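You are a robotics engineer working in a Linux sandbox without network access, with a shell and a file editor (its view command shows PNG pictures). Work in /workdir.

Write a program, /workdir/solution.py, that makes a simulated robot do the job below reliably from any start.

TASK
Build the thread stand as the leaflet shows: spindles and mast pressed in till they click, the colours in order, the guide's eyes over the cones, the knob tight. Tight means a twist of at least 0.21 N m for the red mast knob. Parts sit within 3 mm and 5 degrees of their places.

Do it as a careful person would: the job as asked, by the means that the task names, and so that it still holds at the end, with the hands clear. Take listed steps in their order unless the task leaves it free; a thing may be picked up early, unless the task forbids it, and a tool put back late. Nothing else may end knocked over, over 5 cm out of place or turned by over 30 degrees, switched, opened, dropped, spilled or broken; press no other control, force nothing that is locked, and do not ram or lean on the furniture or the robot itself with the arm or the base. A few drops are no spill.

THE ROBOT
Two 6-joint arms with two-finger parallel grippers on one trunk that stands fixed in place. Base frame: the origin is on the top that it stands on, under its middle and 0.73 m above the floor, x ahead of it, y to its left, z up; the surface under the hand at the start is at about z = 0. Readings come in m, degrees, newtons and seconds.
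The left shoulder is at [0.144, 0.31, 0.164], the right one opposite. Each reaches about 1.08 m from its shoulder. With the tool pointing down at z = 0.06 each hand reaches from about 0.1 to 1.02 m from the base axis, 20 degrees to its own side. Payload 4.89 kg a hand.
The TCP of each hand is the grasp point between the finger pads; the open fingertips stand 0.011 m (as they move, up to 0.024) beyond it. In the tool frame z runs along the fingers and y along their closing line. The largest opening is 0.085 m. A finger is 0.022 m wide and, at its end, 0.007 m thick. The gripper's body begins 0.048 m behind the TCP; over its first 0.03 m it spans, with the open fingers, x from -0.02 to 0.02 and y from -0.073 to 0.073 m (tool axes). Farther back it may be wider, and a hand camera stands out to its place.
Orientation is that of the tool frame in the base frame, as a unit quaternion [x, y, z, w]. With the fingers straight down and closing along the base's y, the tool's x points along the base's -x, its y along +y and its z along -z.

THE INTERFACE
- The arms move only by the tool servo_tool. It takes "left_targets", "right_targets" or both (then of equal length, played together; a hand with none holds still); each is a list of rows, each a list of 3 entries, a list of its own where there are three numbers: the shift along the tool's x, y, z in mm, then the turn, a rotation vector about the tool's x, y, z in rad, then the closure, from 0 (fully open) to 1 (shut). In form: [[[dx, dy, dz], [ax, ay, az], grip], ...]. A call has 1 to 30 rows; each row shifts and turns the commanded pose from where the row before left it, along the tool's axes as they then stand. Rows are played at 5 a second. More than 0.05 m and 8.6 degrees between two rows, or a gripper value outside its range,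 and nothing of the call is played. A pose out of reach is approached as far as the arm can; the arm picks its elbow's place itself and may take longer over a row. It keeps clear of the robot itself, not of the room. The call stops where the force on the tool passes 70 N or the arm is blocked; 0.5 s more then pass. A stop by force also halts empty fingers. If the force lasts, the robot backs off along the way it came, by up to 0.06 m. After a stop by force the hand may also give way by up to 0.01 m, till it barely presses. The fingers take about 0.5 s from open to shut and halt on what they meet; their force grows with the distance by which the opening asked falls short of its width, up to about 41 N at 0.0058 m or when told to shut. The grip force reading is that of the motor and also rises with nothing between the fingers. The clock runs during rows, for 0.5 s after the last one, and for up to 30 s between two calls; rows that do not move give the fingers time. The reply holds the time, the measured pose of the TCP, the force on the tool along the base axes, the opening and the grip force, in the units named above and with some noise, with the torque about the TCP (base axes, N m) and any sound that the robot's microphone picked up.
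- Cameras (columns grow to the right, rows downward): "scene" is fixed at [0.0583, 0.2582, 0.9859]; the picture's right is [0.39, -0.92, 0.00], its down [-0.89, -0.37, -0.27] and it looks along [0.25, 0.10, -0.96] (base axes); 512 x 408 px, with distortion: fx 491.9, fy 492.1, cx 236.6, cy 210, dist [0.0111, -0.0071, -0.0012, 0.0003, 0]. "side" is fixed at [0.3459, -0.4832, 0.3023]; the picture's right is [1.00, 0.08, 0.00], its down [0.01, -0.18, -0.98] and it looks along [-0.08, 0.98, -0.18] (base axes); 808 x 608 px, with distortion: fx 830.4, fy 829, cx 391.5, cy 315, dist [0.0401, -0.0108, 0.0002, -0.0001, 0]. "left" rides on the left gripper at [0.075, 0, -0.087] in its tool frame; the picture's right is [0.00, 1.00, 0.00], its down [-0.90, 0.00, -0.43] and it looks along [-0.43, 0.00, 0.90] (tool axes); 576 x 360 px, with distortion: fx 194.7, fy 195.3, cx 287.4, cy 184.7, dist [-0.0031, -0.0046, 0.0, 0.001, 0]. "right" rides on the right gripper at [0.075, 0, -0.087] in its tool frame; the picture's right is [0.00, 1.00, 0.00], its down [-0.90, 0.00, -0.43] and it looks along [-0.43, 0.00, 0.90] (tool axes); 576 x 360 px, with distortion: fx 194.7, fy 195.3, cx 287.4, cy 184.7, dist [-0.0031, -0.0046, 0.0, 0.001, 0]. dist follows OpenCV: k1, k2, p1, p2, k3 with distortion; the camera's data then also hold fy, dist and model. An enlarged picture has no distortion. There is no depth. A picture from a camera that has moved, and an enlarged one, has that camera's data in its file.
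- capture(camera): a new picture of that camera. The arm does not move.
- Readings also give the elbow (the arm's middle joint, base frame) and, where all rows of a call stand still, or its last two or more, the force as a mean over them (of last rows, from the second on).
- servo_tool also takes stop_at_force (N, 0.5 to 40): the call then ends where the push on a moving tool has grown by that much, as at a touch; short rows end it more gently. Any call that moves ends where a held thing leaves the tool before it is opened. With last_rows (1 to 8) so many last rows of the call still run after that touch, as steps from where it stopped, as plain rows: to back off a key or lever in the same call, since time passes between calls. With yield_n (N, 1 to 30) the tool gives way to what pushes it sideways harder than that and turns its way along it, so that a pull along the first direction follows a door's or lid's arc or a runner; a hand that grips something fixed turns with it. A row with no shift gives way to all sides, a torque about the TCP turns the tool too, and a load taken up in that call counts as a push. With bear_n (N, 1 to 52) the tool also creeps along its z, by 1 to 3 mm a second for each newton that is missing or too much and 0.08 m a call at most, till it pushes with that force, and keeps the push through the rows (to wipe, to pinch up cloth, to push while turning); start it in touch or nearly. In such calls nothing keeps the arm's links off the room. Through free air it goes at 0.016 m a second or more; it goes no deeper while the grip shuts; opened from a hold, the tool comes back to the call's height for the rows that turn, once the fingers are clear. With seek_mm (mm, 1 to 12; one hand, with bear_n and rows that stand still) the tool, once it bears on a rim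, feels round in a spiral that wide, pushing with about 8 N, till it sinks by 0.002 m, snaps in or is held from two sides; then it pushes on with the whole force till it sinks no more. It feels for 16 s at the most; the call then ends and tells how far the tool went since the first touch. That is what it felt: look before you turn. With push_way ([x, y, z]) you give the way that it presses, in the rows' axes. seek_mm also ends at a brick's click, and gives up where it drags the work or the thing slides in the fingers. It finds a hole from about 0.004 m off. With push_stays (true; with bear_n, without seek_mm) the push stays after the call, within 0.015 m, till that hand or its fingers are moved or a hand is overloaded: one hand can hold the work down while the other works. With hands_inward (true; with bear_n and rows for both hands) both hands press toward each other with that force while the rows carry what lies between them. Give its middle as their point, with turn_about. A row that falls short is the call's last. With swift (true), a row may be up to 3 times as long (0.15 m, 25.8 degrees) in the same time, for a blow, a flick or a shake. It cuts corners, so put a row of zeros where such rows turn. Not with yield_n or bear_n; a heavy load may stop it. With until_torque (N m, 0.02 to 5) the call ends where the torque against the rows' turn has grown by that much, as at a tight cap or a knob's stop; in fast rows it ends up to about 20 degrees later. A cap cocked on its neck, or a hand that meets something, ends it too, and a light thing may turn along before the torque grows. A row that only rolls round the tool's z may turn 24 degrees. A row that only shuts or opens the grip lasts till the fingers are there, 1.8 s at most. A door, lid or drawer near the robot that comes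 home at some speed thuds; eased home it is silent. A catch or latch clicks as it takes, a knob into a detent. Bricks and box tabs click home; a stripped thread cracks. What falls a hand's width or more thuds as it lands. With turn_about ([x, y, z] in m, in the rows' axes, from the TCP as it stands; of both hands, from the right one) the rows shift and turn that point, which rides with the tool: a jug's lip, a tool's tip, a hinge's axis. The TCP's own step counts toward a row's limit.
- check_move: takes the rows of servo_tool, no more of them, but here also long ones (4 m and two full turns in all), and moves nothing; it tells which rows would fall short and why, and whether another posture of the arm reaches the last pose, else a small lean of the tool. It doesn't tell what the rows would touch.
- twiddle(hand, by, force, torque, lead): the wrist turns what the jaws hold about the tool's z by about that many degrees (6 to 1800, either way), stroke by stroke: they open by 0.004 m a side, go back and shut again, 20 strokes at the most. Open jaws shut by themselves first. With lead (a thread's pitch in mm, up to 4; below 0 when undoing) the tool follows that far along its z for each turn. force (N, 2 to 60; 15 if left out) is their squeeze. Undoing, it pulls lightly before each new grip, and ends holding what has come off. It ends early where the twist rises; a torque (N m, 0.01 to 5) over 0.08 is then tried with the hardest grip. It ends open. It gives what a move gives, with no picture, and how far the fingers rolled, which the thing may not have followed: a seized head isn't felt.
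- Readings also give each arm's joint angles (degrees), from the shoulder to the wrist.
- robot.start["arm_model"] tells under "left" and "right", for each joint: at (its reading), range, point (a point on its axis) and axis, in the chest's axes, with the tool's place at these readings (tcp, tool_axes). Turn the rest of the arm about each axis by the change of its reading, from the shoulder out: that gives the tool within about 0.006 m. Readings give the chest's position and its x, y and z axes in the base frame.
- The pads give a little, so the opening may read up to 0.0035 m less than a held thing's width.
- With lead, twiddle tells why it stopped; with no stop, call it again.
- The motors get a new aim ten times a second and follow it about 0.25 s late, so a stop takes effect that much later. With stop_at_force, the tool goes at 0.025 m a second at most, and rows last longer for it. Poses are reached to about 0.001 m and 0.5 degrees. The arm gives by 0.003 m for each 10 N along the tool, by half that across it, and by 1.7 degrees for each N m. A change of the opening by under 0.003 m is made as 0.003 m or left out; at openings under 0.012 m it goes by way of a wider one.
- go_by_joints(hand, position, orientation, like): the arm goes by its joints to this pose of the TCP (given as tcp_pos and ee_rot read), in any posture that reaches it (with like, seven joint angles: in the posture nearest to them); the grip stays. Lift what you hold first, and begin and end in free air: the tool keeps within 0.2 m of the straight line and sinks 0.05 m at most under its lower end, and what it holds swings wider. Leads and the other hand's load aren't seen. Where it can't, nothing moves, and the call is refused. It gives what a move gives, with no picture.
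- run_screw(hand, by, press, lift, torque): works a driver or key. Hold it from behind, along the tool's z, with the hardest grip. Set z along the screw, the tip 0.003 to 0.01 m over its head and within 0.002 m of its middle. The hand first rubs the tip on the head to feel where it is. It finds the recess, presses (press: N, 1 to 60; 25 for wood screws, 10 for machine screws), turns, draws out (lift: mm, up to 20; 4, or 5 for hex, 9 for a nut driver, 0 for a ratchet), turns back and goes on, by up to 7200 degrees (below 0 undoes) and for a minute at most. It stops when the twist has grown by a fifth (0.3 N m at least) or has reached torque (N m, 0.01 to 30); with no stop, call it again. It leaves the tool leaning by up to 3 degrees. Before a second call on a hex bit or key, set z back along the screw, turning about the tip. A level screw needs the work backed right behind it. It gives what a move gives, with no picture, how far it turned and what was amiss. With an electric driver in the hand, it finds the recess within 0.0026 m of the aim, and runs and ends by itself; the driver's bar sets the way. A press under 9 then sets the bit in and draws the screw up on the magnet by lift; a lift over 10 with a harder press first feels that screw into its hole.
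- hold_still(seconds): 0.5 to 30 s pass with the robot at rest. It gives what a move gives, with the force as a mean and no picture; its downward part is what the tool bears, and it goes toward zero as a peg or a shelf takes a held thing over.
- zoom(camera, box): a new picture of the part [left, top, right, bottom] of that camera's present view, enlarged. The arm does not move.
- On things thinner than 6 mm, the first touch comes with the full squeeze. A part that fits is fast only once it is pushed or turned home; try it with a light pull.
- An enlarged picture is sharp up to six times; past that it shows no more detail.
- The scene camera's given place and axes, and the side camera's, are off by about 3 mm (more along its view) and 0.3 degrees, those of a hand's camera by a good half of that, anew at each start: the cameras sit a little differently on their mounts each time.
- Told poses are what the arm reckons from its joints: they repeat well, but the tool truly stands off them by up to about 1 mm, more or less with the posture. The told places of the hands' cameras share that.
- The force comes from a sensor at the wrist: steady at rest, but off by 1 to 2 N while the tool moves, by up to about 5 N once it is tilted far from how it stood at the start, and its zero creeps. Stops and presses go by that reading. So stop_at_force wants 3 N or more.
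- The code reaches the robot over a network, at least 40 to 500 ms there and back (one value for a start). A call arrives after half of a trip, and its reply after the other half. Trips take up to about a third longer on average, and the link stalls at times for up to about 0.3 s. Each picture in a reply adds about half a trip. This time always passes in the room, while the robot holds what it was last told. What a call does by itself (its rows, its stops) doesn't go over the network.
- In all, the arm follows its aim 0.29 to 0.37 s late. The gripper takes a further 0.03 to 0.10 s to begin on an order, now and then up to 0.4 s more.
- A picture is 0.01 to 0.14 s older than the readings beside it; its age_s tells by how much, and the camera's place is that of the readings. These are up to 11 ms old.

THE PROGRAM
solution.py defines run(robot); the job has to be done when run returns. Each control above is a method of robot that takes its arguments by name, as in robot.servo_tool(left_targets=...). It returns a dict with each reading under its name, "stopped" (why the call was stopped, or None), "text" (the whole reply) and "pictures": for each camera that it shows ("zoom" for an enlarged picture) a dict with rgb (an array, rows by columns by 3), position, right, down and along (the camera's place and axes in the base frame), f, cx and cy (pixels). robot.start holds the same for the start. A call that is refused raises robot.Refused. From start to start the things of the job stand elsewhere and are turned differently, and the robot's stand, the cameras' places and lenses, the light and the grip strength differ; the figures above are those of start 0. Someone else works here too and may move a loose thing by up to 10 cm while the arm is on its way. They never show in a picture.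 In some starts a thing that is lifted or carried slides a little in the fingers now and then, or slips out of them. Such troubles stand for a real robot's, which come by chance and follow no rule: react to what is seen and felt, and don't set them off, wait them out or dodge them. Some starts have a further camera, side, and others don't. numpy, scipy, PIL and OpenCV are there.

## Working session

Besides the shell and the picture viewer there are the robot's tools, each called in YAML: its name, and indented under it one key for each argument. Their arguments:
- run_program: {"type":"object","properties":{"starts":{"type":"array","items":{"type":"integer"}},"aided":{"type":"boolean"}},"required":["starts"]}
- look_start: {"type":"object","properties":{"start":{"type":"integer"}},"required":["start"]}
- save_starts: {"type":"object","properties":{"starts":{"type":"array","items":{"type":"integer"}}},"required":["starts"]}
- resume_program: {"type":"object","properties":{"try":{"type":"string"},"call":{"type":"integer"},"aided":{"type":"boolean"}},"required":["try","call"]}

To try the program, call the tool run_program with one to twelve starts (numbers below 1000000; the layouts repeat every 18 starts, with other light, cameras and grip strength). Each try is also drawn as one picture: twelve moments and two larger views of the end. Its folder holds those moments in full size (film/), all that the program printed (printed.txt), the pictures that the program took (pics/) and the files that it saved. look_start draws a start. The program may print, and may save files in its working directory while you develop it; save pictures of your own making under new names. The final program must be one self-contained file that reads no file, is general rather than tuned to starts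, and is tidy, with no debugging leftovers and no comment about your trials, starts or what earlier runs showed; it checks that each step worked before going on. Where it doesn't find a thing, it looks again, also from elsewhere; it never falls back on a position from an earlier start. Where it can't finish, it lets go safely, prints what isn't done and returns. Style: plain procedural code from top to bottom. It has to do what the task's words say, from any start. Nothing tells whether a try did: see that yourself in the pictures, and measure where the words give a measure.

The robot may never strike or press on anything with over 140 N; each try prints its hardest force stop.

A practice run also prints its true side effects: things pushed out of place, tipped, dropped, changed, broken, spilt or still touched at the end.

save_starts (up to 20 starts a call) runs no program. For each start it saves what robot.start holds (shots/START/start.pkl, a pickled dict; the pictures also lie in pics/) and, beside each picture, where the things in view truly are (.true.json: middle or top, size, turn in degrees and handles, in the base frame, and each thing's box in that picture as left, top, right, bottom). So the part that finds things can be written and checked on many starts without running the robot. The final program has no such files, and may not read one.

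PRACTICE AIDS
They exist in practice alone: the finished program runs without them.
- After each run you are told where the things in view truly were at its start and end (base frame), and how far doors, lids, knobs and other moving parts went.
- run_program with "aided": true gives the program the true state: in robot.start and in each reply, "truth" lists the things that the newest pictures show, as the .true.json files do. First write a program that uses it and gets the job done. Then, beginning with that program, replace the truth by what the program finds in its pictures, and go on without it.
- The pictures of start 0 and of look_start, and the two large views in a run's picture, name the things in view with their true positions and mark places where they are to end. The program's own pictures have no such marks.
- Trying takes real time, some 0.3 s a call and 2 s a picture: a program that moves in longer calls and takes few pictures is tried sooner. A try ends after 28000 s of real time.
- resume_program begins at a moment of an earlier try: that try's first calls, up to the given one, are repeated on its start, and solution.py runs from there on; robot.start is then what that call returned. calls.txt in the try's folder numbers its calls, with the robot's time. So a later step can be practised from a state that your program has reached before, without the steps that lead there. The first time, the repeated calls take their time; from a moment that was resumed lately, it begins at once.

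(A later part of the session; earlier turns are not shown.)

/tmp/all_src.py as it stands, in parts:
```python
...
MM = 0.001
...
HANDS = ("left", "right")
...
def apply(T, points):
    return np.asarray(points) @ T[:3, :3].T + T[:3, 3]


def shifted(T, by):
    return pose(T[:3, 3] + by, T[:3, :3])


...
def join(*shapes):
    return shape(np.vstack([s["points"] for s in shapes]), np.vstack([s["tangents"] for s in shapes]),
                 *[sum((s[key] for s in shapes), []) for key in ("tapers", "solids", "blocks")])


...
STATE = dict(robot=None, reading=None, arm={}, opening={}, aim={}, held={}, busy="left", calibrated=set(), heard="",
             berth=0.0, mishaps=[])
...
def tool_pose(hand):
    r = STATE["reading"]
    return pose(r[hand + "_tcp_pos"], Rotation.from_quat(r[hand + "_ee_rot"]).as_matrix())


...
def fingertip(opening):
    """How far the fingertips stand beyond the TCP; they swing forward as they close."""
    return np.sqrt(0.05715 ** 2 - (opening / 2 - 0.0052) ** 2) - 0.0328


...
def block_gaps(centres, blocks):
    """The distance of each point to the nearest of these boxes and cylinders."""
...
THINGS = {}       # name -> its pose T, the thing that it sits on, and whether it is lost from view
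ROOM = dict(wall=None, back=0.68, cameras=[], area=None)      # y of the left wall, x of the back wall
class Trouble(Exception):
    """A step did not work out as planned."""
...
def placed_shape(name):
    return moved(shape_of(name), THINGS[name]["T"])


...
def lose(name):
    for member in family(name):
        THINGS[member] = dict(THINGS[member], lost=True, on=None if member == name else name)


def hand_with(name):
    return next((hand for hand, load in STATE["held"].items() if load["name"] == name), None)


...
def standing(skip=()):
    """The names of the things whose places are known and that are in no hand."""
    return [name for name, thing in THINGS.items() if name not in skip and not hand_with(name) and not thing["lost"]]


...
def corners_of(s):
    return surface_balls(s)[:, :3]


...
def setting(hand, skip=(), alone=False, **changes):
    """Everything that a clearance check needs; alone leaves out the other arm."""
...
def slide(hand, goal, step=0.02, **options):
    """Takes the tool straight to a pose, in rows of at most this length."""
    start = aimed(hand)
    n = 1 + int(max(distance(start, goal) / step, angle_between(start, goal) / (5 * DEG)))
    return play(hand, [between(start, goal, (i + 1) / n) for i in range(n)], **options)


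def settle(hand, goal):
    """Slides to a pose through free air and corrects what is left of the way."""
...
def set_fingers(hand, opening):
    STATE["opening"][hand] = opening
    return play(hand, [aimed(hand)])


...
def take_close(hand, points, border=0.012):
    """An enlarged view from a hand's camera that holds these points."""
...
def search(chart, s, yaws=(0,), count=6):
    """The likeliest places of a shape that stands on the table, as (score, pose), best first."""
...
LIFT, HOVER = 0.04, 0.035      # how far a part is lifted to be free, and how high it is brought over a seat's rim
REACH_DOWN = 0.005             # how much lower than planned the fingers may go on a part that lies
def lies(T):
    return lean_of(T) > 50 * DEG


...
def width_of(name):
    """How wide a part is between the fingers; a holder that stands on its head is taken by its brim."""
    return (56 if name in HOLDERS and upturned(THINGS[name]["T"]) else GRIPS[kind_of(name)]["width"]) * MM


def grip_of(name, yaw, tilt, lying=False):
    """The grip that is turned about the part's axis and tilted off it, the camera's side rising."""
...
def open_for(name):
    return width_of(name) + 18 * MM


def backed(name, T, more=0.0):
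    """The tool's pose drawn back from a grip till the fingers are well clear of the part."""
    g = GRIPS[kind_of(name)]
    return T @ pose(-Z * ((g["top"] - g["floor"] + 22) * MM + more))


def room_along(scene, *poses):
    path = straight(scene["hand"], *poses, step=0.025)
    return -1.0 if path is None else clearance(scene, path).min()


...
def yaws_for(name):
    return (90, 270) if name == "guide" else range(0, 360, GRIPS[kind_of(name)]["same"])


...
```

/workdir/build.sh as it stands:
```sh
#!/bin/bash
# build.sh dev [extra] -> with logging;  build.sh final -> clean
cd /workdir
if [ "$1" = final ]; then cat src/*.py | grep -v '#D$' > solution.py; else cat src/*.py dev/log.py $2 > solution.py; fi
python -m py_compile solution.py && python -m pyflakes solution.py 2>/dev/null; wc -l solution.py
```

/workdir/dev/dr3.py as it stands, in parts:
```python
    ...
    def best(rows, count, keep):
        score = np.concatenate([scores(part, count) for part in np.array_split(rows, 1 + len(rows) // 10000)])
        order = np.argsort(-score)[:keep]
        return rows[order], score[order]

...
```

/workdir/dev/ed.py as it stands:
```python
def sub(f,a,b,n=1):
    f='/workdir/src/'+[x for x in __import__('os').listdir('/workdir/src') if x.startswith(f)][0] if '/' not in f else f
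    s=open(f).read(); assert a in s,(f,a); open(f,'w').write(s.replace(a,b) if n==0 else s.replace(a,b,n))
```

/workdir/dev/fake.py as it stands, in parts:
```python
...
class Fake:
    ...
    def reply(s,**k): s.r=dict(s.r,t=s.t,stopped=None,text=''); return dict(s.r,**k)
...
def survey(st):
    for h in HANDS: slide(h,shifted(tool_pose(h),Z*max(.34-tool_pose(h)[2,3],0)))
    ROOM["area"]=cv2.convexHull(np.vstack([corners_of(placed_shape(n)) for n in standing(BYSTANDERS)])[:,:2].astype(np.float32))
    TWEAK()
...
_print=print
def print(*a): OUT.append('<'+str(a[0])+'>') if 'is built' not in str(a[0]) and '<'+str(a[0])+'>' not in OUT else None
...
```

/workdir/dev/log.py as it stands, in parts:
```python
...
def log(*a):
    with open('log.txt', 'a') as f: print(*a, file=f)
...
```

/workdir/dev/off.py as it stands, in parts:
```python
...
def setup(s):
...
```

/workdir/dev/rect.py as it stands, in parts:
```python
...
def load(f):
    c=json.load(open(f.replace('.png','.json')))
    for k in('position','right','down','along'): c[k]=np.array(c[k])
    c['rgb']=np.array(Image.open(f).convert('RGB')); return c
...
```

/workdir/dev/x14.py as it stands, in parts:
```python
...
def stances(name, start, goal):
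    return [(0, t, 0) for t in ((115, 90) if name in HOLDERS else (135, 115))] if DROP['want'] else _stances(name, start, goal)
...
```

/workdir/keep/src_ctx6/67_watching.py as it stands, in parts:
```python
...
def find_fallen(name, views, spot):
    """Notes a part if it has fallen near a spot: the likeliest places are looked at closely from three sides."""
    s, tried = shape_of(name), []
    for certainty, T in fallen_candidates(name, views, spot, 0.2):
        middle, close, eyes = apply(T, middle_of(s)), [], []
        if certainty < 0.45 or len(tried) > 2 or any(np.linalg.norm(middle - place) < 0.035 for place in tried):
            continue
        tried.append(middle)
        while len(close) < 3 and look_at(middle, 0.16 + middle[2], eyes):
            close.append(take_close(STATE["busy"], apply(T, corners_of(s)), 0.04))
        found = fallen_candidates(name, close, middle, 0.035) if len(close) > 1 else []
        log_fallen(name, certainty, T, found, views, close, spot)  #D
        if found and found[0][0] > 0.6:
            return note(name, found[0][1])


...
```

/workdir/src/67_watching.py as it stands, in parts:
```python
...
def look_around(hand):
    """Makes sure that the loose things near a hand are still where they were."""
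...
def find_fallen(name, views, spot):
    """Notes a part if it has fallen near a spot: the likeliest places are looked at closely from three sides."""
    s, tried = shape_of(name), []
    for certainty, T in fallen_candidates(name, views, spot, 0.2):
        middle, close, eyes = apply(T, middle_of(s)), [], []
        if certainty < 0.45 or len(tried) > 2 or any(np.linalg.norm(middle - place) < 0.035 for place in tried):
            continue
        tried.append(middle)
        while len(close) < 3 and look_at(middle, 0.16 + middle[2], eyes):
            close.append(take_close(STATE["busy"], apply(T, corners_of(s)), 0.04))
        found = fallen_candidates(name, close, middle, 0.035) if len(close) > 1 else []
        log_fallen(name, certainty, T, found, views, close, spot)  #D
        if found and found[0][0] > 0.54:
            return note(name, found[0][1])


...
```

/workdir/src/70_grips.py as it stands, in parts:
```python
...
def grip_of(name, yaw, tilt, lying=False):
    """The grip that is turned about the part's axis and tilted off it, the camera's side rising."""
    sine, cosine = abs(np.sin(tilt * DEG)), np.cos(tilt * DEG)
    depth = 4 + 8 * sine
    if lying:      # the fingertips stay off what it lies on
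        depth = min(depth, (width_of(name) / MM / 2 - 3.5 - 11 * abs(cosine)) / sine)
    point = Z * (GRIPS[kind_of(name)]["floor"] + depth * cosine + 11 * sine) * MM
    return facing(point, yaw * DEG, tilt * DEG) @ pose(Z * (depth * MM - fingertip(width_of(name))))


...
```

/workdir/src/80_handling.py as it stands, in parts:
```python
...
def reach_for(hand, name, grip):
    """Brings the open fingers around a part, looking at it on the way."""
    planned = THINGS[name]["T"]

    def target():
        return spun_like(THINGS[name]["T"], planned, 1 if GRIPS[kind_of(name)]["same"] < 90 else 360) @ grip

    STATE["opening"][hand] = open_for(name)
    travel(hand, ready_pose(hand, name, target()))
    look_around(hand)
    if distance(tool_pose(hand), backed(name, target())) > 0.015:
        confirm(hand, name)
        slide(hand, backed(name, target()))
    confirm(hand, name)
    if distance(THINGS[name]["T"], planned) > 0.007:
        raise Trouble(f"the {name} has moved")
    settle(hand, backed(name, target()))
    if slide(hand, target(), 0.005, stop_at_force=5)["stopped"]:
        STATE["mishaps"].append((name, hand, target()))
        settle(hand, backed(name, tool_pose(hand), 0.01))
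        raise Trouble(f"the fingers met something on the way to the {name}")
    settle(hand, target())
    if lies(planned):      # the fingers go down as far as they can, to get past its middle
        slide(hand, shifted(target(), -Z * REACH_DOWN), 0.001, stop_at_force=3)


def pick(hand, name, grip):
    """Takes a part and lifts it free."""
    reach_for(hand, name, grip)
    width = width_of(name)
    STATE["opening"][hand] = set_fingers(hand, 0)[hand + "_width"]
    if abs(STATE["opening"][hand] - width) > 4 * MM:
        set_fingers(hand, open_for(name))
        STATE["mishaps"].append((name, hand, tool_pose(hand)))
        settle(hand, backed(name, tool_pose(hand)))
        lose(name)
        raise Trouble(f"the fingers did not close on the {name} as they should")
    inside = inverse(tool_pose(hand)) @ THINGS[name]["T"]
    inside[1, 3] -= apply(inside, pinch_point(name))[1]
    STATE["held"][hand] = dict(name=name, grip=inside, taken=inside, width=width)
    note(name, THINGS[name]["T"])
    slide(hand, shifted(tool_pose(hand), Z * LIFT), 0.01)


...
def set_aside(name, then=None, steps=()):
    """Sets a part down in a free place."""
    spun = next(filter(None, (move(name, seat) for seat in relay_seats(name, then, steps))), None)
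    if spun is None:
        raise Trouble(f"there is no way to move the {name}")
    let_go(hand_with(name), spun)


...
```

run_program:
  starts: [72,75,76,79,83]
  aided: true

```text
start 72: the program ran to its end; ended at 666 s after 482 calls; force stops 0; side effects: ts spindle2 was dropped, not set down; ts spindle1 was dropped, not set down; picture: runs/033_start72/film.png
truly, at the start (base frame, m): thread stand base middle [0.248, 0.332, 0.021], turned -16.0 degrees; black cone holder middle [0.188, 0.146, 0.018], turned 24.0 degrees; pink thread cone middle [0.484, 0.092, 0.054], turned 87.0 degrees; black cone holder middle [0.305, 0.145, 0.018], turned -95.0 degrees; cream thread cone middle [0.19, 0.036, 0.054], turned 170.0 degrees; black cone holder middle [0.432, 0.248, 0.018], turned -164.0 degrees; teal thread cone middle [0.399, 0.076, 0.054], turned 32.0 degrees; white thread guide middle [0.438, 0.407, 0.009], turned 86.0 degrees; steel spindle middle [0.181, 0.52, 0.055], turned -88.0 degrees; steel spindle middle [0.231, 0.522, 0.055], turned -88.0 degrees; steel spindle middle [0.281, 0.523, 0.055], turned -88.0 degrees; square mast middle [0.334, 0.525, 0.124], turned -88.0 degrees; red mast knob middle [0.291, 0.634, 0.01], turned -128.0 degrees; spindle block middle [0.256, 0.522, 0.017], turned -88.0 degrees; red drum middle [0.425, -0.05, 0.026], turned -90.0 degrees; thread stand leaflet middle [0.629, 0.35, 0.133], turned -90.0 degrees
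truly, at the end (base frame, m):

start 75: the program ran to its end; ended at 834 s after 547 calls; force stops 7, the hardest at 70 N; side effects: ts spindle3 was dropped, not set down; ts spindle1 was dropped, not set down; ts spindle2 was dropped, not set down; picture: runs/033_start75/film.png
truly, at the start (base frame, m): thread stand base middle [0.273, 0.35, 0.021], turned 76.0 degrees; black cone holder middle [0.164, 0.177, 0.018], turned 70.0 degrees; pink thread cone middle [0.442, 0.207, 0.054], turned -60.0 degrees; black cone holder middle [0.353, 0.183, 0.018], turned -99.0 degrees; cream thread cone middle [0.261, 0.151, 0.054], turned -134.0 degrees; black cone holder middle [0.468, 0.088, 0.018], turned -178.0 degrees; teal thread cone middle [0.052, 0.152, 0.054], turned 117.0 degrees; white thread guide middle [0.451, 0.391, 0.009], turned -95.0 degrees; steel spindle middle [0.255, 0.558, 0.055], turned -94.0 degrees; steel spindle middle [0.305, 0.555, 0.055], turned -94.0 degrees; steel spindle middle [0.354, 0.551, 0.055], turned -94.0 degrees; square mast middle [0.407, 0.547, 0.124], turned -94.0 degrees; red mast knob middle [0.407, 0.625, 0.01], turned 83.0 degrees; spindle block middle [0.33, 0.553, 0.017], turned -94.0 degrees; red drum middle [0.425, -0.05, 0.026], turned -90.0 degrees; blue tape roll middle [0.29, -0.05, 0.024], turned -90.0 degrees
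truly, at the end (base frame, m): thread stand base middle [0.273, 0.351, 0.021], turned 76.0 degrees; black cone holder middle [0.164, 0.177, 0.018], turned 70.0 degrees; pink thread cone middle [0.442, 0.207, 0.054], turned -60.0 degrees; black cone holder middle [0.353, 0.183, 0.018], turned -99.0 degrees; cream thread cone middle [0.261, 0.151, 0.054], turned -134.0 degrees; black cone holder middle [0.468, 0.088, 0.018], turned -178.0 degrees; teal thread cone middle [0.052, 0.152, 0.054], turned 117.0 degrees; white thread guide middle [0.451, 0.391, 0.009], turned -95.0 degrees; steel spindle middle [0.297, 0.345, 0.061], turned 39.0 degrees; steel spindle middle [0.313, 0.41, 0.061], turned -3.0 degrees; steel spindle middle [0.315, 0.533, 0.039], turned -87.0 degrees; square mast middle [0.408, 0.547, 0.124], turned -95.0 degrees; red mast knob middle [0.407, 0.625, 0.01], turned 83.0 degrees; spindle block middle [0.331, 0.554, 0.017], turned -95.0 degrees; thread stand leaflet middle [0.619, 0.306, 0.133], turned -89.0 degrees

start 76: the program ran to its end; ended at 785 s after 534 calls; force stops 0; side effects: none; picture: runs/033_start76/film.png
truly, at the start (base frame, m): thread stand base middle [0.305, 0.254, 0.021], turned -90.0 degrees; black cone holder middle [0.174, 0.047, 0.018], turned 161.0 degrees; pink thread cone middle [0.446, 0.091, 0.054], turned -19.0 degrees; black cone holder middle [0.415, -0.014, 0.018], turned 74.0 degrees; cream thread cone middle [0.354, 0.096, 0.054], turned -21.0 degrees; black cone holder middle [0.192, 0.207, 0.018], turned -10.0 degrees; teal thread cone middle [0.087, 0.131, 0.054], turned -149.0 degrees; white thread guide middle [0.44, 0.231, 0.009], turned -90.0 degrees; steel spindle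 middle [0.294, 0.436, 0.055], turned -85.0 degrees; steel spindle middle [0.344, 0.441, 0.055], turned -85.0 degrees; steel spindle middle [0.394, 0.445, 0.055], turned -85.0 degrees; square mast middle [0.446, 0.45, 0.124], turned -85.0 degrees; red mast knob middle [0.203, 0.294, 0.01], turned -3.0 degrees; spindle block middle [0.369, 0.443, 0.017], turned -85.0 degrees; red drum middle [0.425, -0.15, 0.026], turned -90.0 degrees; thread stand leaflet middle [0.61, 0.229, 0.133], turned -92.0 degrees
truly, at the end (base frame, m):

start 79: the program ran to its end; ended at 708 s after 538 calls; force stops 0; side effects: none; picture: runs/033_start79/film.png
truly, at the start (base frame, m): thread stand base middle [0.234, 0.232, 0.021], turned 9.0 degrees; black cone holder middle [0.253, 0.074, 0.018], turned -124.0 degrees; pink thread cone middle [0.494, -0.035, 0.054], turned -159.0 degrees; black cone holder middle [0.356, 0.02, 0.018], turned 173.0 degrees; cream thread cone middle [0.28, -0.038, 0.054], turned 89.0 degrees; black cone holder middle [0.454, 0.124, 0.018], turned -109.0 degrees; teal thread cone middle [0.068, 0.082, 0.054], turned 76.0 degrees; white thread guide middle [0.435, 0.282, 0.009], turned -96.0 degrees; steel spindle middle [0.235, 0.48, 0.055], turned -95.0 degrees; steel spindle middle [0.285, 0.475, 0.055], turned -95.0 degrees; steel spindle middle [0.335, 0.471, 0.055], turned -95.0 degrees; square mast middle [0.387, 0.466, 0.124], turned -95.0 degrees; red mast knob middle [0.29, 0.382, 0.01], turned -148.0 degrees; spindle block middle [0.31, 0.473, 0.017], turned -95.0 degrees; red drum middle [0.425, -0.15, 0.026], turned -90.0 degrees; thread stand leaflet middle [0.631, 0.288, 0.133], turned -90.0 degrees
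truly, at the end (base frame, m): thread stand base middle [0.234, 0.232, 0.021], turned 9.0 degrees; black cone holder middle [0.253, 0.074, 0.018], turned -124.0 degrees; pink thread cone middle [0.494, -0.035, 0.054], turned -159.0 degrees; black cone holder middle [0.356, 0.02, 0.018], turned 173.0 degrees; cream thread cone middle [0.28, -0.038, 0.054], turned 89.0 degrees; black cone holder middle [0.454, 0.124, 0.018], turned -109.0 degrees; teal thread cone middle [0.068, 0.082, 0.054], turned 76.0 degrees; white thread guide middle [0.435, 0.282, 0.009], turned -96.0 degrees; steel spindle middle [0.171, 0.197, 0.061], turned 65.0 degrees; steel spindle middle [0.238, 0.208, 0.061], turned 19.0 degrees; steel spindle middle [0.305, 0.219, 0.061], turned -74.0 degrees; square mast middle [0.387, 0.466, 0.124], turned -95.0 degrees; red mast knob middle [0.29, 0.382, 0.01], turned -148.0 degrees; spindle block middle [0.31, 0.473, 0.017], turned -95.0 degrees; blue tape roll middle [0.29, -0.15, 0.024], turned -90.0 degrees; red drum middle [0.425, -0.15, 0.026], turned -90.0 degrees

start 83: the program ran to its end; ended at 731 s after 483 calls; force stops 0; side effects: ts spindle2 was dropped, not set down; ts spindle1 was dropped, not set down; picture: runs/033_start83/film.png
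truly, at the start (base frame, m): thread stand base middle [0.311, 0.257, 0.021], turned -95.0 degrees; black cone holder middle [0.149, 0.26, 0.018], turned -108.0 degrees; pink thread cone middle [0.482, -0.018, 0.054], turned -138.0 degrees; black cone holder middle [0.126, 0.152, 0.018], turned 175.0 degrees; cream thread cone middle [0.188, 0.076, 0.054], turned 81.0 degrees; black cone holder middle [0.451, 0.084, 0.018], turned -105.0 degrees; teal thread cone middle [0.325, 0.047, 0.054], turned 128.0 degrees; white thread guide middle [0.458, 0.268, 0.009], turned -87.0 degrees; steel spindle middle [0.291, 0.46, 0.055], turned -100.0 degrees; steel spindle middle [0.34, 0.451, 0.055], turned -100.0 degrees; steel spindle middle [0.39, 0.442, 0.055], turned -100.0 degrees; square mast middle [0.442, 0.432, 0.124], turned -100.0 degrees; red mast knob middle [0.457, 0.543, 0.01], turned -69.0 degrees; spindle block middle [0.365, 0.446, 0.017], turned -100.0 degrees; red drum middle [0.425, -0.15, 0.026], turned -90.0 degrees; thread stand leaflet middle [0.627, 0.265, 0.133], turned -91.0 degrees
truly, at the end (base frame, m): thread stand base middle [0.311, 0.257, 0.021], turned -95.0 degrees; black cone holder middle [0.149, 0.26, 0.018], turned -108.0 degrees; pink thread cone middle [0.482, -0.018, 0.054], turned -138.0 degrees; black cone holder middle [0.126, 0.152, 0.018], turned 175.0 degrees; cream thread cone middle [0.188, 0.076, 0.054], turned 81.0 degrees; black cone holder middle [0.451, 0.084, 0.018], turned -105.0 degrees; teal thread cone middle [0.325, 0.047, 0.054], turned 128.0 degrees; white thread guide middle [0.464, 0.265, 0.009], turned -91.0 degrees; steel spindle middle [0.292, 0.327, 0.061], turned 73.0 degrees; steel spindle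 middle [0.396, 0.395, 0.005], turned 69.0 degrees; steel spindle middle [0.281, 0.192, 0.061], turned -148.0 degrees; square mast middle [0.442, 0.432, 0.124], turned -101.0 degrees; red mast knob middle [0.457, 0.543, 0.01], turned -69.0 degrees; spindle block middle [0.365, 0.447, 0.017], turned -101.0 degrees; thread stand leaflet middle [0.627, 0.265, 0.133], turned -91.0 degrees
```

```bash
cd /workdir && cat > dev/d15.py <<'E'
import sys,glob,re
for d in sorted(glob.glob(f'/workdir/runs/{sys.argv[1]}*')):
    out=[]; last=''
    for l in open(d+'/log.txt'):
        if 'TRUE steel' in l: last=re.sub(r'0\.|\s','',l.split('spindle')[1].split(']')[0])+']'+l.split()[-1]
        elif l.startswith('DROP'): out.append('\n  D'+l[13]); 
        elif l.startswith('== step') and out and 'D' in out[-1]: out.append(last)
        elif l.startswith('  way'): w=re.search(r'(left|right) tilt (-?\d+)',l); out.append(w[1][0].upper()+w[2]+'x'*('False' in l))
        elif l.startswith('!!') and 'dropped' not in l: out.append(l[3:60].strip().replace('trouble the ','!')+(last if 'GAVE' in l else ''))
        elif 'heard: snap' in l: out.append('*')
        elif 'leant on' in l: out.append('LEANT')
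    print(d[-11:],'\n'.join(x[:230] for x in ' '.join(out).split('\n')))
E
python dev/d15.py 033
```

```text
033_start72 L15 L15 
  D3 [294,416,045]0 L15 
  D3 [295,4,045]0 L15 
  D3 [301,356,021]90 L60 * L15 
  D2 [307,29,062]180 L15 
  D2 [238,395,061]1 L15 
  D2 [239,376,061]0 L15 * L30 
  D1 [194,37,021]90 R115 R115 R45 
  D1 [176,39,177]176 GAVE UP there is no way to move the spindle 1[176,39,177]176
033_start75 L15 L15 
  D3 [286,299,061]1 L0 
  D3 [315,532,039]90 GAVE UP there is no way to move the spindle 3[315,532,039]90 L0 
  D2 [309,489,045]0 L0 
  D2 [312,459,045]1 L0 
  D2 [265,577,039]90 L90 L60 * L0 
  D1 [338,391,021]90 R90 R90 R60 
  D1 [277,408,021]90 R90 !left arm did not get through (stopped in row !left arm did not get through (stopped in row !left arm did not get through (stopped in row !left arm did not get through (stopped in row !left arm did not get
  D1 [274,445,061]2 R15 *
033_start76 L15 L15 
  D3 [327,288,061]2 L0 
  D3 [286,205,061]0 L0 
  D3 [369,391,045]0 L0 * L0 
  D2 [384,322,005]90 L90 R60 R60 
  D2 [291,296,061]2 R0 
  D2 [343,292,021]90 R115 R60 * R15 
  D1 [287,384,045]0 R0 
  D1 [176,326,005]90 R65 R45 
  D1 [281,322,062]179 *
033_start79 L15 L15 
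  D3 [327,399,045]0 L0 
  D3 [316,311,045]1 L0 
  D3 [317,324,045]0 L0 * L0 
  D2 [267,373,045]1 L15 
  D2 [264,347,046]0 L15 
  D2 [279,279,021]90 L60 * L15 
  D1 [204,34,045]0 R0 R0 
  D1 [197,313,045]1 R0 
  D1 [22,412,045]0 R15 *
033_start83 L15 L15 
  D3 [361,379,045]0 L0 
  D3 [399,367,005]90 R60 R60 
  D3 [301,235,061]178 R0 * R15 
  D2 [397,397,005]90 GAVE UP there is no way to move the spindle 2[397,397,005]90 R15 
  D1 [293,351,061]1 R0 
  D1 [293,351,061]1 R0 
  D1 [293,351,061]1 R0 *
```

```bash
cd /workdir && grep -n -B12 -A22 -m1 "did not get through" runs/033_start75/log.txt | grep -v around | cut -c1-250; grep -n -B3 -A3 "TRUE white thread" runs/033_start83/log.txt | cut -c1-200 | head -30
```

```text
550-  locate #442 spindle 1 a1.19 s1.00 (263.6,451.0,21.0) y17.2 l90.0 d[-0.0, -0.0, 0.1, -0.0, -0.0, 0.1]
551-    #443 t690 r n3  [269.5, 432.6, 97.2] F [0.7, 0.8, 0.0] w26.9 
552-  locate #444 spindle 1 a1.26 s1.00 (263.5,451.0,21.1) y17.4 l90.0 d[-0.0, -0.0, 0.1, -0.0, -0.0, 0.1]
553-    #445 t692 r n1  [269.5, 432.7, 97.3] F [0.6, 0.6, -0.4] w26.9 
554-    #446 t694 r n11 {'stop_at_force': 5} [269.0, 433.1, 43.5] F [0.8, 0.1, -0.6] w26.9 
555-    #447 t695 r n1  [268.9, 433.0, 43.4] F [0.9, 0.2, -0.4] w26.9 
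556-    #448 t697 r n5 {'stop_at_force': 3} [269.3, 433.1, 40.3] F [0.8, -1.2, 1.9] w26.9 
557-    #449 t699 r n1  [268.9, 433.2, 41.0] F [0.5, 0.7, 0.5] w9.7 ['stops so far: 1, the hardest at 70 N', 'stopped in row 1 (right hand): the force on the tool passed its limit at 70 N (the readings are from after the']
558-    #450 t700 r n5  [269.1, 432.8, 41.0] F [1.4, 0.5, 0.0] w9.7 ['stops so far: 2, the hardest at 70 N', 'stopped in row 1 (right hand): the force on the tool passed its limit at 70 N (the readings are from after the']
559-      TRUE steel spindle [0.277, 0.408, 0.025] -163.0 90
560-    #451 t701 l n4  [169.4, 14.8, 639.9] F [0.1, -0.5, -0.1] w29.7 ['stops so far: 3, the hardest at 70 N', 'stopped in row 2 (right hand): the force on the tool passed its limit at 70 N (the readings are from after the']
561:!! trouble the left arm did not get through (stopped in row 2 (right hand): the force on the tool passed its limit at 70 N (the readings are from after the stop); the commanded pose is now the measured one)
562-== step spindle 1
563-    #452 t705 l n4  [169.5, 14.8, 639.9] F [0.2, -0.5, -0.3] w29.7 ['stops so far: 4, the hardest at 70 N', 'stopped in row 3 (right hand): the force on the tool passed its limit at 70 N (the readings are from after the']
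564-!! trouble the left arm did not get through (stopped in row 3 (right hand): the force on the tool passed its limit at 70 N (the readings are from after the stop); the commanded pose is now the measured one)
565-== step spindle 1
566-    #453 t712 l n4  [169.4, 14.8, 639.9] F [0.0, -0.3, -0.1] w29.7 ['stops so far: 5, the hardest at 70 N', 'stopped in row 4 (right hand): the force on the tool passed its limit at 70 N (the readings are from after the']
567-!! trouble the left arm did not get through (stopped in row 4 (right hand): the force on the tool passed its limit at 70 N (the readings are from after the stop); the commanded pose is now the measured one)
568-== step spindle 1
569-    #454 t718 l n4  [169.4, 14.8, 639.9] F [0.3, -0.4, -0.1] w29.7 ['stops so far: 6, the hardest at 70 N', 'stopped in row 2 (right hand): the force on the tool passed its limit at 70 N (the readings are from after the']
570-!! trouble the left arm did not get through (stopped in row 2 (right hand): the force on the tool passed its limit at 70 N (the readings are from after the stop); the commanded pose is now the measured one)
571-== step spindle 1
572-    #455 t722 l n4  [169.5, 14.8, 639.9] F [0.3, -0.2, -0.1] w29.7 ['stops so far: 7, the hardest at 70 N', 'stopped in row 1 (right hand): the force on the tool passed its limit at 70 N (the readings are from after the']
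573-!! trouble the left arm did not get through (stopped in row 1 (right hand): the force on the tool passed its limit at 70 N (the readings are from after the stop); the commanded pose is now the measured one)
574-== step spindle 1
575-      TRUE steel spindle [0.277, 0.405, 0.022] -163.0 90
576-    #456 t729 l n4  [169.5, 14.9, 639.9] F [0.7, -0.6, -0.2] w29.7 ['stops so far: 7, the hardest at 70 N']
577-    #458 t735 r n21  [75.6, 237.5, 58.7] F [1.1, 0.3, -1.3] w9.7 ['stops so far: 7, the hardest at 70 N']
580-    #460 t736 r n2  [75.9, 237.9, 27.1] F [1.0, 0.2, -1.1] w9.7 ['stops so far: 7, the hardest at 70 N']
581-    #461 t737 r n4 {'stop_at_force': 4} [75.9, 238.2, 26.0] F [1.7, -0.1, 0.2] w9.7 ['stops so far: 7, the hardest at 70 N', 'stopped in row 3 (right hand): FORCE']
582-  lowered to 1.8
583-    #462 t739 r n1  [76.0, 238.3, 27.4] F [1.4, 0.2, 2.1] w27.6 ['stops so far: 7, the hardest at 70 N']
252-      TRUE steel spindle [0.308, 0.326, 0.172] -98.0 4
253-    #192 t355 r n10  [310.4, 319.5, 210.6] F [0.6, 0.3, -1.9] w10.0 
254-DROP spindle 2 (306.0,328.9,126.5) y-8.0 l4.0
255:      TRUE white thread guide [0.464, 0.265, 0.009] -91.0 0
256-      TRUE steel spindle [0.388, 0.378, 0.005] -113.0 90
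257-    #193 t356 r n3  [303.7, 295.8, 210.5] F [-0.7, 0.4, -1.5] w29.6 
258-!! trouble dropped spindle 2
```

```bash
cd /workdir && python - <<'E'
exec(open('dev/ed.py').read())
sub('80','''    if lies(planned):      # the fingers go down as far as they can, to get past its middle
        slide(hand, shifted(target(), -Z * REACH_DOWN), 0.001, stop_at_force=3)
''','''    if lies(planned):      # the fingers feel their way down past its middle, and leave room to swing forward as they shut
        spare = fingertip(width_of(name)) - fingertip(open_for(name)) + 1.3 * MM
        slide(hand, shifted(target(), -Z * (REACH_DOWN + spare)), 0.001, stop_at_force=3)
        slide(hand, shifted(tool_pose(hand), Z * spare))


def give_up_grip(hand, name, reason):
    STATE["held"].pop(hand, None)
    set_fingers(hand, open_for(name))
    STATE["mishaps"].append((name, hand, tool_pose(hand)))
    settle(hand, backed(name, tool_pose(hand)))
    lose(name)
    raise Trouble(reason)
''')
sub('80','''    STATE["opening"][hand] = set_fingers(hand, 0)[hand + "_width"]
    if abs(STATE["opening"][hand] - width) > 4 * MM:
        set_fingers(hand, open_for(name))
        STATE["mishaps"].append((name, hand, tool_pose(hand)))
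        settle(hand, backed(name, tool_pose(hand)))
        lose(name)
        raise Trouble(f"the fingers did not close on the {name} as they should")
''','''    reply = set_fingers(hand, 0)
    STATE["opening"][hand] = reply[hand + "_width"]
    if reply["stopped"] or abs(reply[hand + "_width"] - width) > 4 * MM:
        give_up_grip(hand, name, f"the fingers did not close on the {name} as they should")
''')
sub('80','''    slide(hand, shifted(tool_pose(hand), Z * LIFT), 0.01)
''','''    if slide(hand, shifted(tool_pose(hand), Z * LIFT), 0.01)["stopped"]:
        give_up_grip(hand, name, f"the {name} does not come free")
''')
E
./build.sh dev; tail -32 runs/033_start72/log.txt | grep -E "TRUE|fallen|locate|GAVE" | cut -c1-140 | tail -8
cat > /tmp/t7.py <<'E'
exec(open('/workdir/dev/fake.py').read())
for s in (72,75,83):
    d=pickle.load(open(f'/workdir/runs/033_start{s}/gave.pkl','rb')); name=d['name']
    st=setup(s%18); r=Fake(st); STATE.update(robot=r,calibrated=set(HANDS),mishaps=[]); survey(st)
    THINGS.clear(); THINGS.update(d['things']); ROOM.update(d['room']); T=THINGS[name]['T']
    _print(s,np.round(T[:3,3],3),np.round(apply(T,Z*.09),3),{n:round(float(block_gaps(apply(T,np.outer(np.linspace(0,.09,4),Z)),placed_shape(n)['blocks']).max()),3) for n in standing([name]) if block_gaps(apply(T,np.outer(np.linspace(0,.09,4),Z)),placed_shape(n)['blocks']).min()<.04})
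    for hand in HANDS:
        scene=setting(hand,[name],alone=True,opening=open_for(name)); best={}
        for _,tilt,low in stances(name,T,T):
            for yaw in yaws_for(name):
                G=T@shifted(grip_of(name,yaw,tilt,True),-Z*low)
                if G[2,2]<0: best[tilt]=max(best.get(tilt,-1000),round(1000*room_along(scene,backed(name,G),G)))
        _print('   ',hand,best)
E
python /tmp/t7.py
```

```text
2280 solution.py
  locate #467 rack a0.89 s1.00 (255.7,522.6,0.1) y1.9 l0.1 d[-0.2, -0.1, 0.1, 0.1, 0.1, 0.0]
  locate #468 spindle 1 a0.07 s0.76 (180.8,520.3,10.2) y1.9 l0.1 d[0.6, 0.2, 0.0, -0.1, -0.0, 0.0]
  locate #469 rack a0.89 s1.00 (255.7,522.7,0.1) y1.9 l0.1 d[0.0, 0.1, 0.1, 0.1, 0.1, -0.0]
  locate #470 spindle 1 a0.05 s0.76 (230.3,522.0,10.2) y1.9 l0.1 d[-0.0, 0.2, 0.1, -0.1, -0.1, 0.0]
  locate #471 rack a0.89 s1.00 (255.7,522.7,0.2) y1.9 l0.1 d[-0.0, -0.0, 0.2, 0.1, 0.1, -0.0]
  locate #472 spindle 1 a0.11 s0.75 (280.6,523.2,10.1) y1.9 l0.3 d[0.4, -0.3, -0.0, 0.1, 0.2, 0.0]
  fallen spindle 1 0.59 [204.0, 420.0, 5.0] l90 -> 0.58 [210.0, 439.0, 5.0] l90
!! GAVE UP there is no way to move the spindle 1
72 [0.179 0.406 0.005] [0.241 0.472 0.005] {'base': 0.07, 'rack': 0.084}
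    left {90: -22, -90: -22, 65: -6, -65: -5, 115: -59, -115: -59, 45: -15, 135: -59}
    right {90: -3, -90: -3, 65: -38, -65: -38, 115: -1, -115: -4, 45: -1000, 135: -18}
75 [0.27  0.529 0.039] [0.359 0.535 0.039] {'rack': 0.005, 'spindle 1': 0.102, 'spindle 2': 0.053}
    left {90: 2, -90: 2, 65: -3, -65: 2, 115: -27, -115: -27, 45: -12, 135: -42}
    right {90: 4, -90: 4, 65: 3, -65: 3, 115: 4, -115: 2, 45: -23, 135: -41}
83 [0.429 0.236 0.005] [0.431 0.326 0.01 ] {'guide': 0.004}
    left {90: 3, -90: 3, 65: 3, -65: 6, 115: 1, -115: 5, 45: -2, 135: -17}
    right {90: 5, -90: 5, 65: 3, -65: 3, 115: 5, -115: 5, 45: -1000, 135: -1}
```

```bash
cd /workdir && python - <<'E'
import glob,re,ast,numpy as np
for d in sorted(glob.glob('runs/033*')):
    last=None;o=[]
    for l in open(d+'/log.txt'):
        if 'TRUE steel' in l: last=np.array(ast.literal_eval(re.search(r'\[.*\]',l)[0]))*1000
        if l.startswith('  fallen'):
            m=re.search(r'(\d\.\d\d) (\[.*?\]) l\d+ -> ?(?:(\d\.\d\d) (\[.*?\]))?',l)
            o.append(f"{m[1]}>{m[3]}:{np.linalg.norm(ast.literal_eval(m[4] or m[2])-last):.0f}")
        if l.startswith('DROP') and o and o[-1]!='|': o.append('|')
    print(d[-2:],' '.join(o))
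E
grep -n "TRUE steel" runs/033_start72/log.txt | tail -3; grep -n -A3 DROP runs/033_start72/log.txt | tail -4 | cut -c1-200
```

```text
72 0.74>0.76:1 | 0.70>0.83:2 | 0.66>0.75:1 | 0.78>0.82:187 | 0.72>0.87:2 | 0.69>0.92:1 | 0.62>0.84:1 | 0.59>0.58:182
75 0.74>0.92:1 | 0.65>0.92:1 | 0.81>0.87:1 | 0.62>0.91:1 | 0.62>0.78:0 | 0.77>0.82:1 | 0.56>0.86:0 | 0.65>0.91:2
76 0.79>0.92:2 | 0.73>0.89:1 | 0.79>0.81:1 | 0.58>0.60:6 | 0.72>0.82:1 | 0.65>0.79:1 | 0.77>0.68:1 | 0.77>0.64:2 |
79 0.76>0.80:1 | 0.74>0.84:1 | 0.71>0.87:1 | 0.81>0.87:1 | 0.78>0.89:2 | 0.75>0.73:1 | 0.77>0.71:1 | 0.59>0.75:2 | 0.80>0.74:1
83 0.83>0.85:2 | 0.84>0.75:1 | 0.72>0.86:2 | 0.65>0.55:121 | 0.55>0.51:123 0.72>0.81:1 | 0.64>0.81:39 | 0.66>0.78:44
513:      TRUE steel spindle [0.204, 0.215, 0.005] 75.0 90
535:      TRUE steel spindle [0.203, 0.215, 0.045] 74.0 90
537:      TRUE steel spindle [0.176, 0.39, 0.177] -153.0 176
539:DROP spindle 1 (177.6,387.2,132.6) y-96.1 l4.0
540-    #437 t613 r n3  [192.4, 365.0, 217.2] F [-1.2, 1.3, 1.4] w30.0 ['heard: thud, thud']
541-!! trouble dropped spindle 1
542-  locate #439 base a0.89 s0.28 (247.9,332.3,-0.1) y-15.5 l0.0 d[-0.5, 0.7, -0.1, -0.0, -0.0, -0.0]
```

```bash
cd /workdir && python - <<'E'
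exec(open('dev/ed.py').read())
sub('70','/ MM / 2 - 3.5 - 11','/ MM / 2 - 5 - 11')
sub('67','found[0][0] > 0.54','found[0][0] > 0.6')
sub('67','''            close.append(take_close(STATE["busy"], apply(T, corners_of(s)), 0.04))
''','''            look_around(STATE["busy"])
            close.append(take_close(STATE["busy"], apply(T, corners_of(s)), 0.04))
''')
sub('80','''    if spun is None:
        raise Trouble(f"there is no way to move the {name}")''','''    if spun is None:
        if not hand_with(name) and lies(THINGS[name]["T"]):      # it may have been seen wrongly
            lose(name)
        raise Trouble(f"there is no way to move the {name}")''')
E
./build.sh dev; export OMP_NUM_THREADS=1 OPENBLAS_NUM_THREADS=1; (timeout 570 python dev/ly.py spindle_1 0 0 2 > /tmp/a.txt 2>&1 & (LEAN=180 timeout 400 python dev/ly.py knob 0 0 2; timeout 170 python dev/ly.py holder_1 0 0 3) > /tmp/b.txt 2>&1; wait); cut -c1-100 /tmp/a.txt /tmp/b.txt
```

```text
2283 solution.py
0 [0.18 0.36 0.02] - there is no way to mov  2s
2 [0.27 0.39 0.04] - there is no way to mov  2s
4 [0.31 0.35 0.02] P ok L90 L45 10s
6 [0.33 0.42 0.04] P ok R135 L75 10s
8 [0.31 0.55 0.04] P ok L45 2s
10 [0.29 0.47 0.04] - there is no way to mov  2s
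12 [0.31 0.34 0.02] P ok R90 R60 8s
14 [0.29 0.5  0.02] P ok L90 L45 12s
16 [0.25 0.26 0.02] P ok L60 3s
spindle 1 6 9
0 [0.23 0.45 0.01] - there is no way to mov  1s
2 [0.44 0.53 0.01] P ok L150 L60 R0 19s
4 [0.21 0.31 0.01] P ok R135 R45 R0 16s
6 [0.36 0.5  0.01] P ok R150 R60 R0 10s
8 [0.5  0.61 0.01] P ok L150 R60 R0 35s
10 [0.31 0.52 0.01] - there is no way to mov  1s
12 [0.41 0.46 0.01] P ok L150 R60 R0 9s
14 [0.46 0.56 0.01] P there is no way to mov  81s
16 [0.13 0.23 0.01] P ok R150x R150x R150x R150x R150x R150x R150x R150x R150 R60 R0 138s
knob 6 9
0 [0.18 0.18 0.02] P ok L60 1s
3 [0.18 0.28 0.02] P there is no way to mov  51s
6 [0.23 0.12 0.02] P ok L115 L60 34s
9 [0.13 0.13 0.02] P ok L90 R60 32s
12 [0.2  0.3  0.02] P ok R115 R60 24s
15 [0.18 0.07 0.02] P ok L60 1s
holder 1 5 6
```

```bash
cd /workdir && ls && ls src dev keep && cat build.sh && wc -l src/* && cat dev/x15.py
```

```text
__pycache__
build.sh
dev
fk.sh
keep
lg.sh
mont.py
pics
runs
shots
solution.py
src
start0
tab.py
v
dev:
aid.py
d1.py
d10.py
d11.py
d15.py
d2.py
d3.py
d4.py
d5.py
d6.py
d7.py
d8.py
d9.py
dims.py
dr.py
dr1.py
dr2.py
dr3.py
dr4.py
drops.py
ed.py
fa.py
fa2.py
fa3.py
fake.py
feas.py
feas2.py
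knob.py
lay.py
leafs.py
lg.py
log.py
ly.py
off.py
plot.py
rect.py
s1.py
sn.py
sum.py
tools.py
v1.py
v2.py
why.py
x1.py
x10.py
x11.py
x12.py
x13.py
x14.py
x15.py
x2.py
x3.py
x4.py
x5.py
x5lib.py
x6.py
x7.py
x8.py
x9.py
x_lib.py

keep:
sol_024.py
src_028
src_032
src_ctx6

src:
10_geometry.py
20_shapes.py
30_vision.py
40_arms.py
45_things.py
50_paths.py
60_looking.py
65_search.py
66_finding.py
67_watching.py
70_grips.py
80_handling.py
85_fastening.py
90_job.py
#!/bin/bash
# build.sh dev [extra] -> with logging;  build.sh final -> clean
cd /workdir
if [ "$1" = final ]; then cat src/*.py | grep -v '#D$' > solution.py; else cat src/*.py dev/log.py $2 > solution.py; fi
python -m py_compile solution.py && python -m pyflakes solution.py 2>/dev/null; wc -l solution.py
   179 src/10_geometry.py
    35 src/20_shapes.py
   225 src/30_vision.py
   182 src/40_arms.py
   107 src/45_things.py
   279 src/50_paths.py
    97 src/60_looking.py
   160 src/65_search.py
    86 src/66_finding.py
   198 src/67_watching.py
   184 src/70_grips.py
   303 src/80_handling.py
    88 src/85_fastening.py
   103 src/90_job.py
  2226 total

# forced drops of spindles along their way in practice, to try the recovery
DROP = dict(n={}, rng=None, way={})
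_carry_over = carry_over
def carry_over(hand, seat):
    load = STATE['held'][hand]; name = load['name']; rng = DROP['rng']
    a = DROP['way'].setdefault(name, THINGS[name]['T'][:3, 3])
    if seat['on'] == 'base' and DROP['n'].get(name, 0) < 3:
        for _ in range(300):
            p = (a + (seat_pose(seat)[:3, 3] - a) * np.clip(rng.uniform(-.1, 1), 0, 1)) * [1, 1, 0]
            T = pose(p + Z * rng.uniform(.11, .14), turn(unit(np.r_[rng.normal(size=2), 0]), 4 * DEG) @ turn(Z, rng.uniform(0, 7)))
            G = T @ inverse(load['grip']); q = solve_joints(hand, G)
            if q is None or clearance(dict(setting(hand, alone=True), opening=.07), q)[0] < .01: continue
            try: make_way(hand, [G]); travel(hand, G)
            except Trouble as t:
                if hand not in STATE['held']: raise
                continue
            DROP['n'][name] = DROP['n'].get(name, 0) + 1; del STATE['held'][hand]; log('DROP', name, show(T))
            STATE['opening'][hand] = .03
            way = unit(np.r_[(seat_pose(seat)[:3, 3] - a)[:2], 0]) * .008
            play(hand, [shifted(G, way * i) for i in (1, 2, 3)])
            THINGS[name] = dict(T=T, on=None, lost=True)
            raise Trouble('dropped ' + name)
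    return _carry_over(hand, seat)
def one(steps):
    try: do_step(steps)
    except Trouble as t:
        if 'no way to move' in str(t) or 'nowhere' in str(t):
            log('!! GAVE UP', t); name = steps[0][0][0]
            with open('gave.pkl', 'ab') as f: pickle.dump(dict(name=name, things={k: dict(v) for k, v in THINGS.items()}, room=dict(ROOM), truth=DEV.get('last')), f)
            if THINGS[name]['lost']: del THINGS[name]
        else: raise
def run(robot):
    dev_begin(robot)
    STATE.update(robot=robot, reading=robot.start, opening={hand: 0.085 for hand in HANDS})
    read_arm_model(robot.start); read_cameras(robot.start); survey(robot.start)
    DROP['rng'] = np.random.default_rng(int(robot.start['pictures']['scene']['position'][0] * 1e5) % 1000)
    global print
    print = lambda *a, _p=print, **k: _p(*a, **k) if k else None
    for name, (_, seat) in zip(SPINDLES[::-1], list_steps()):
        persist(one, [((name,), seat)])
        if STATE['held']: break
    persist(withdraw, attempts=2)
```

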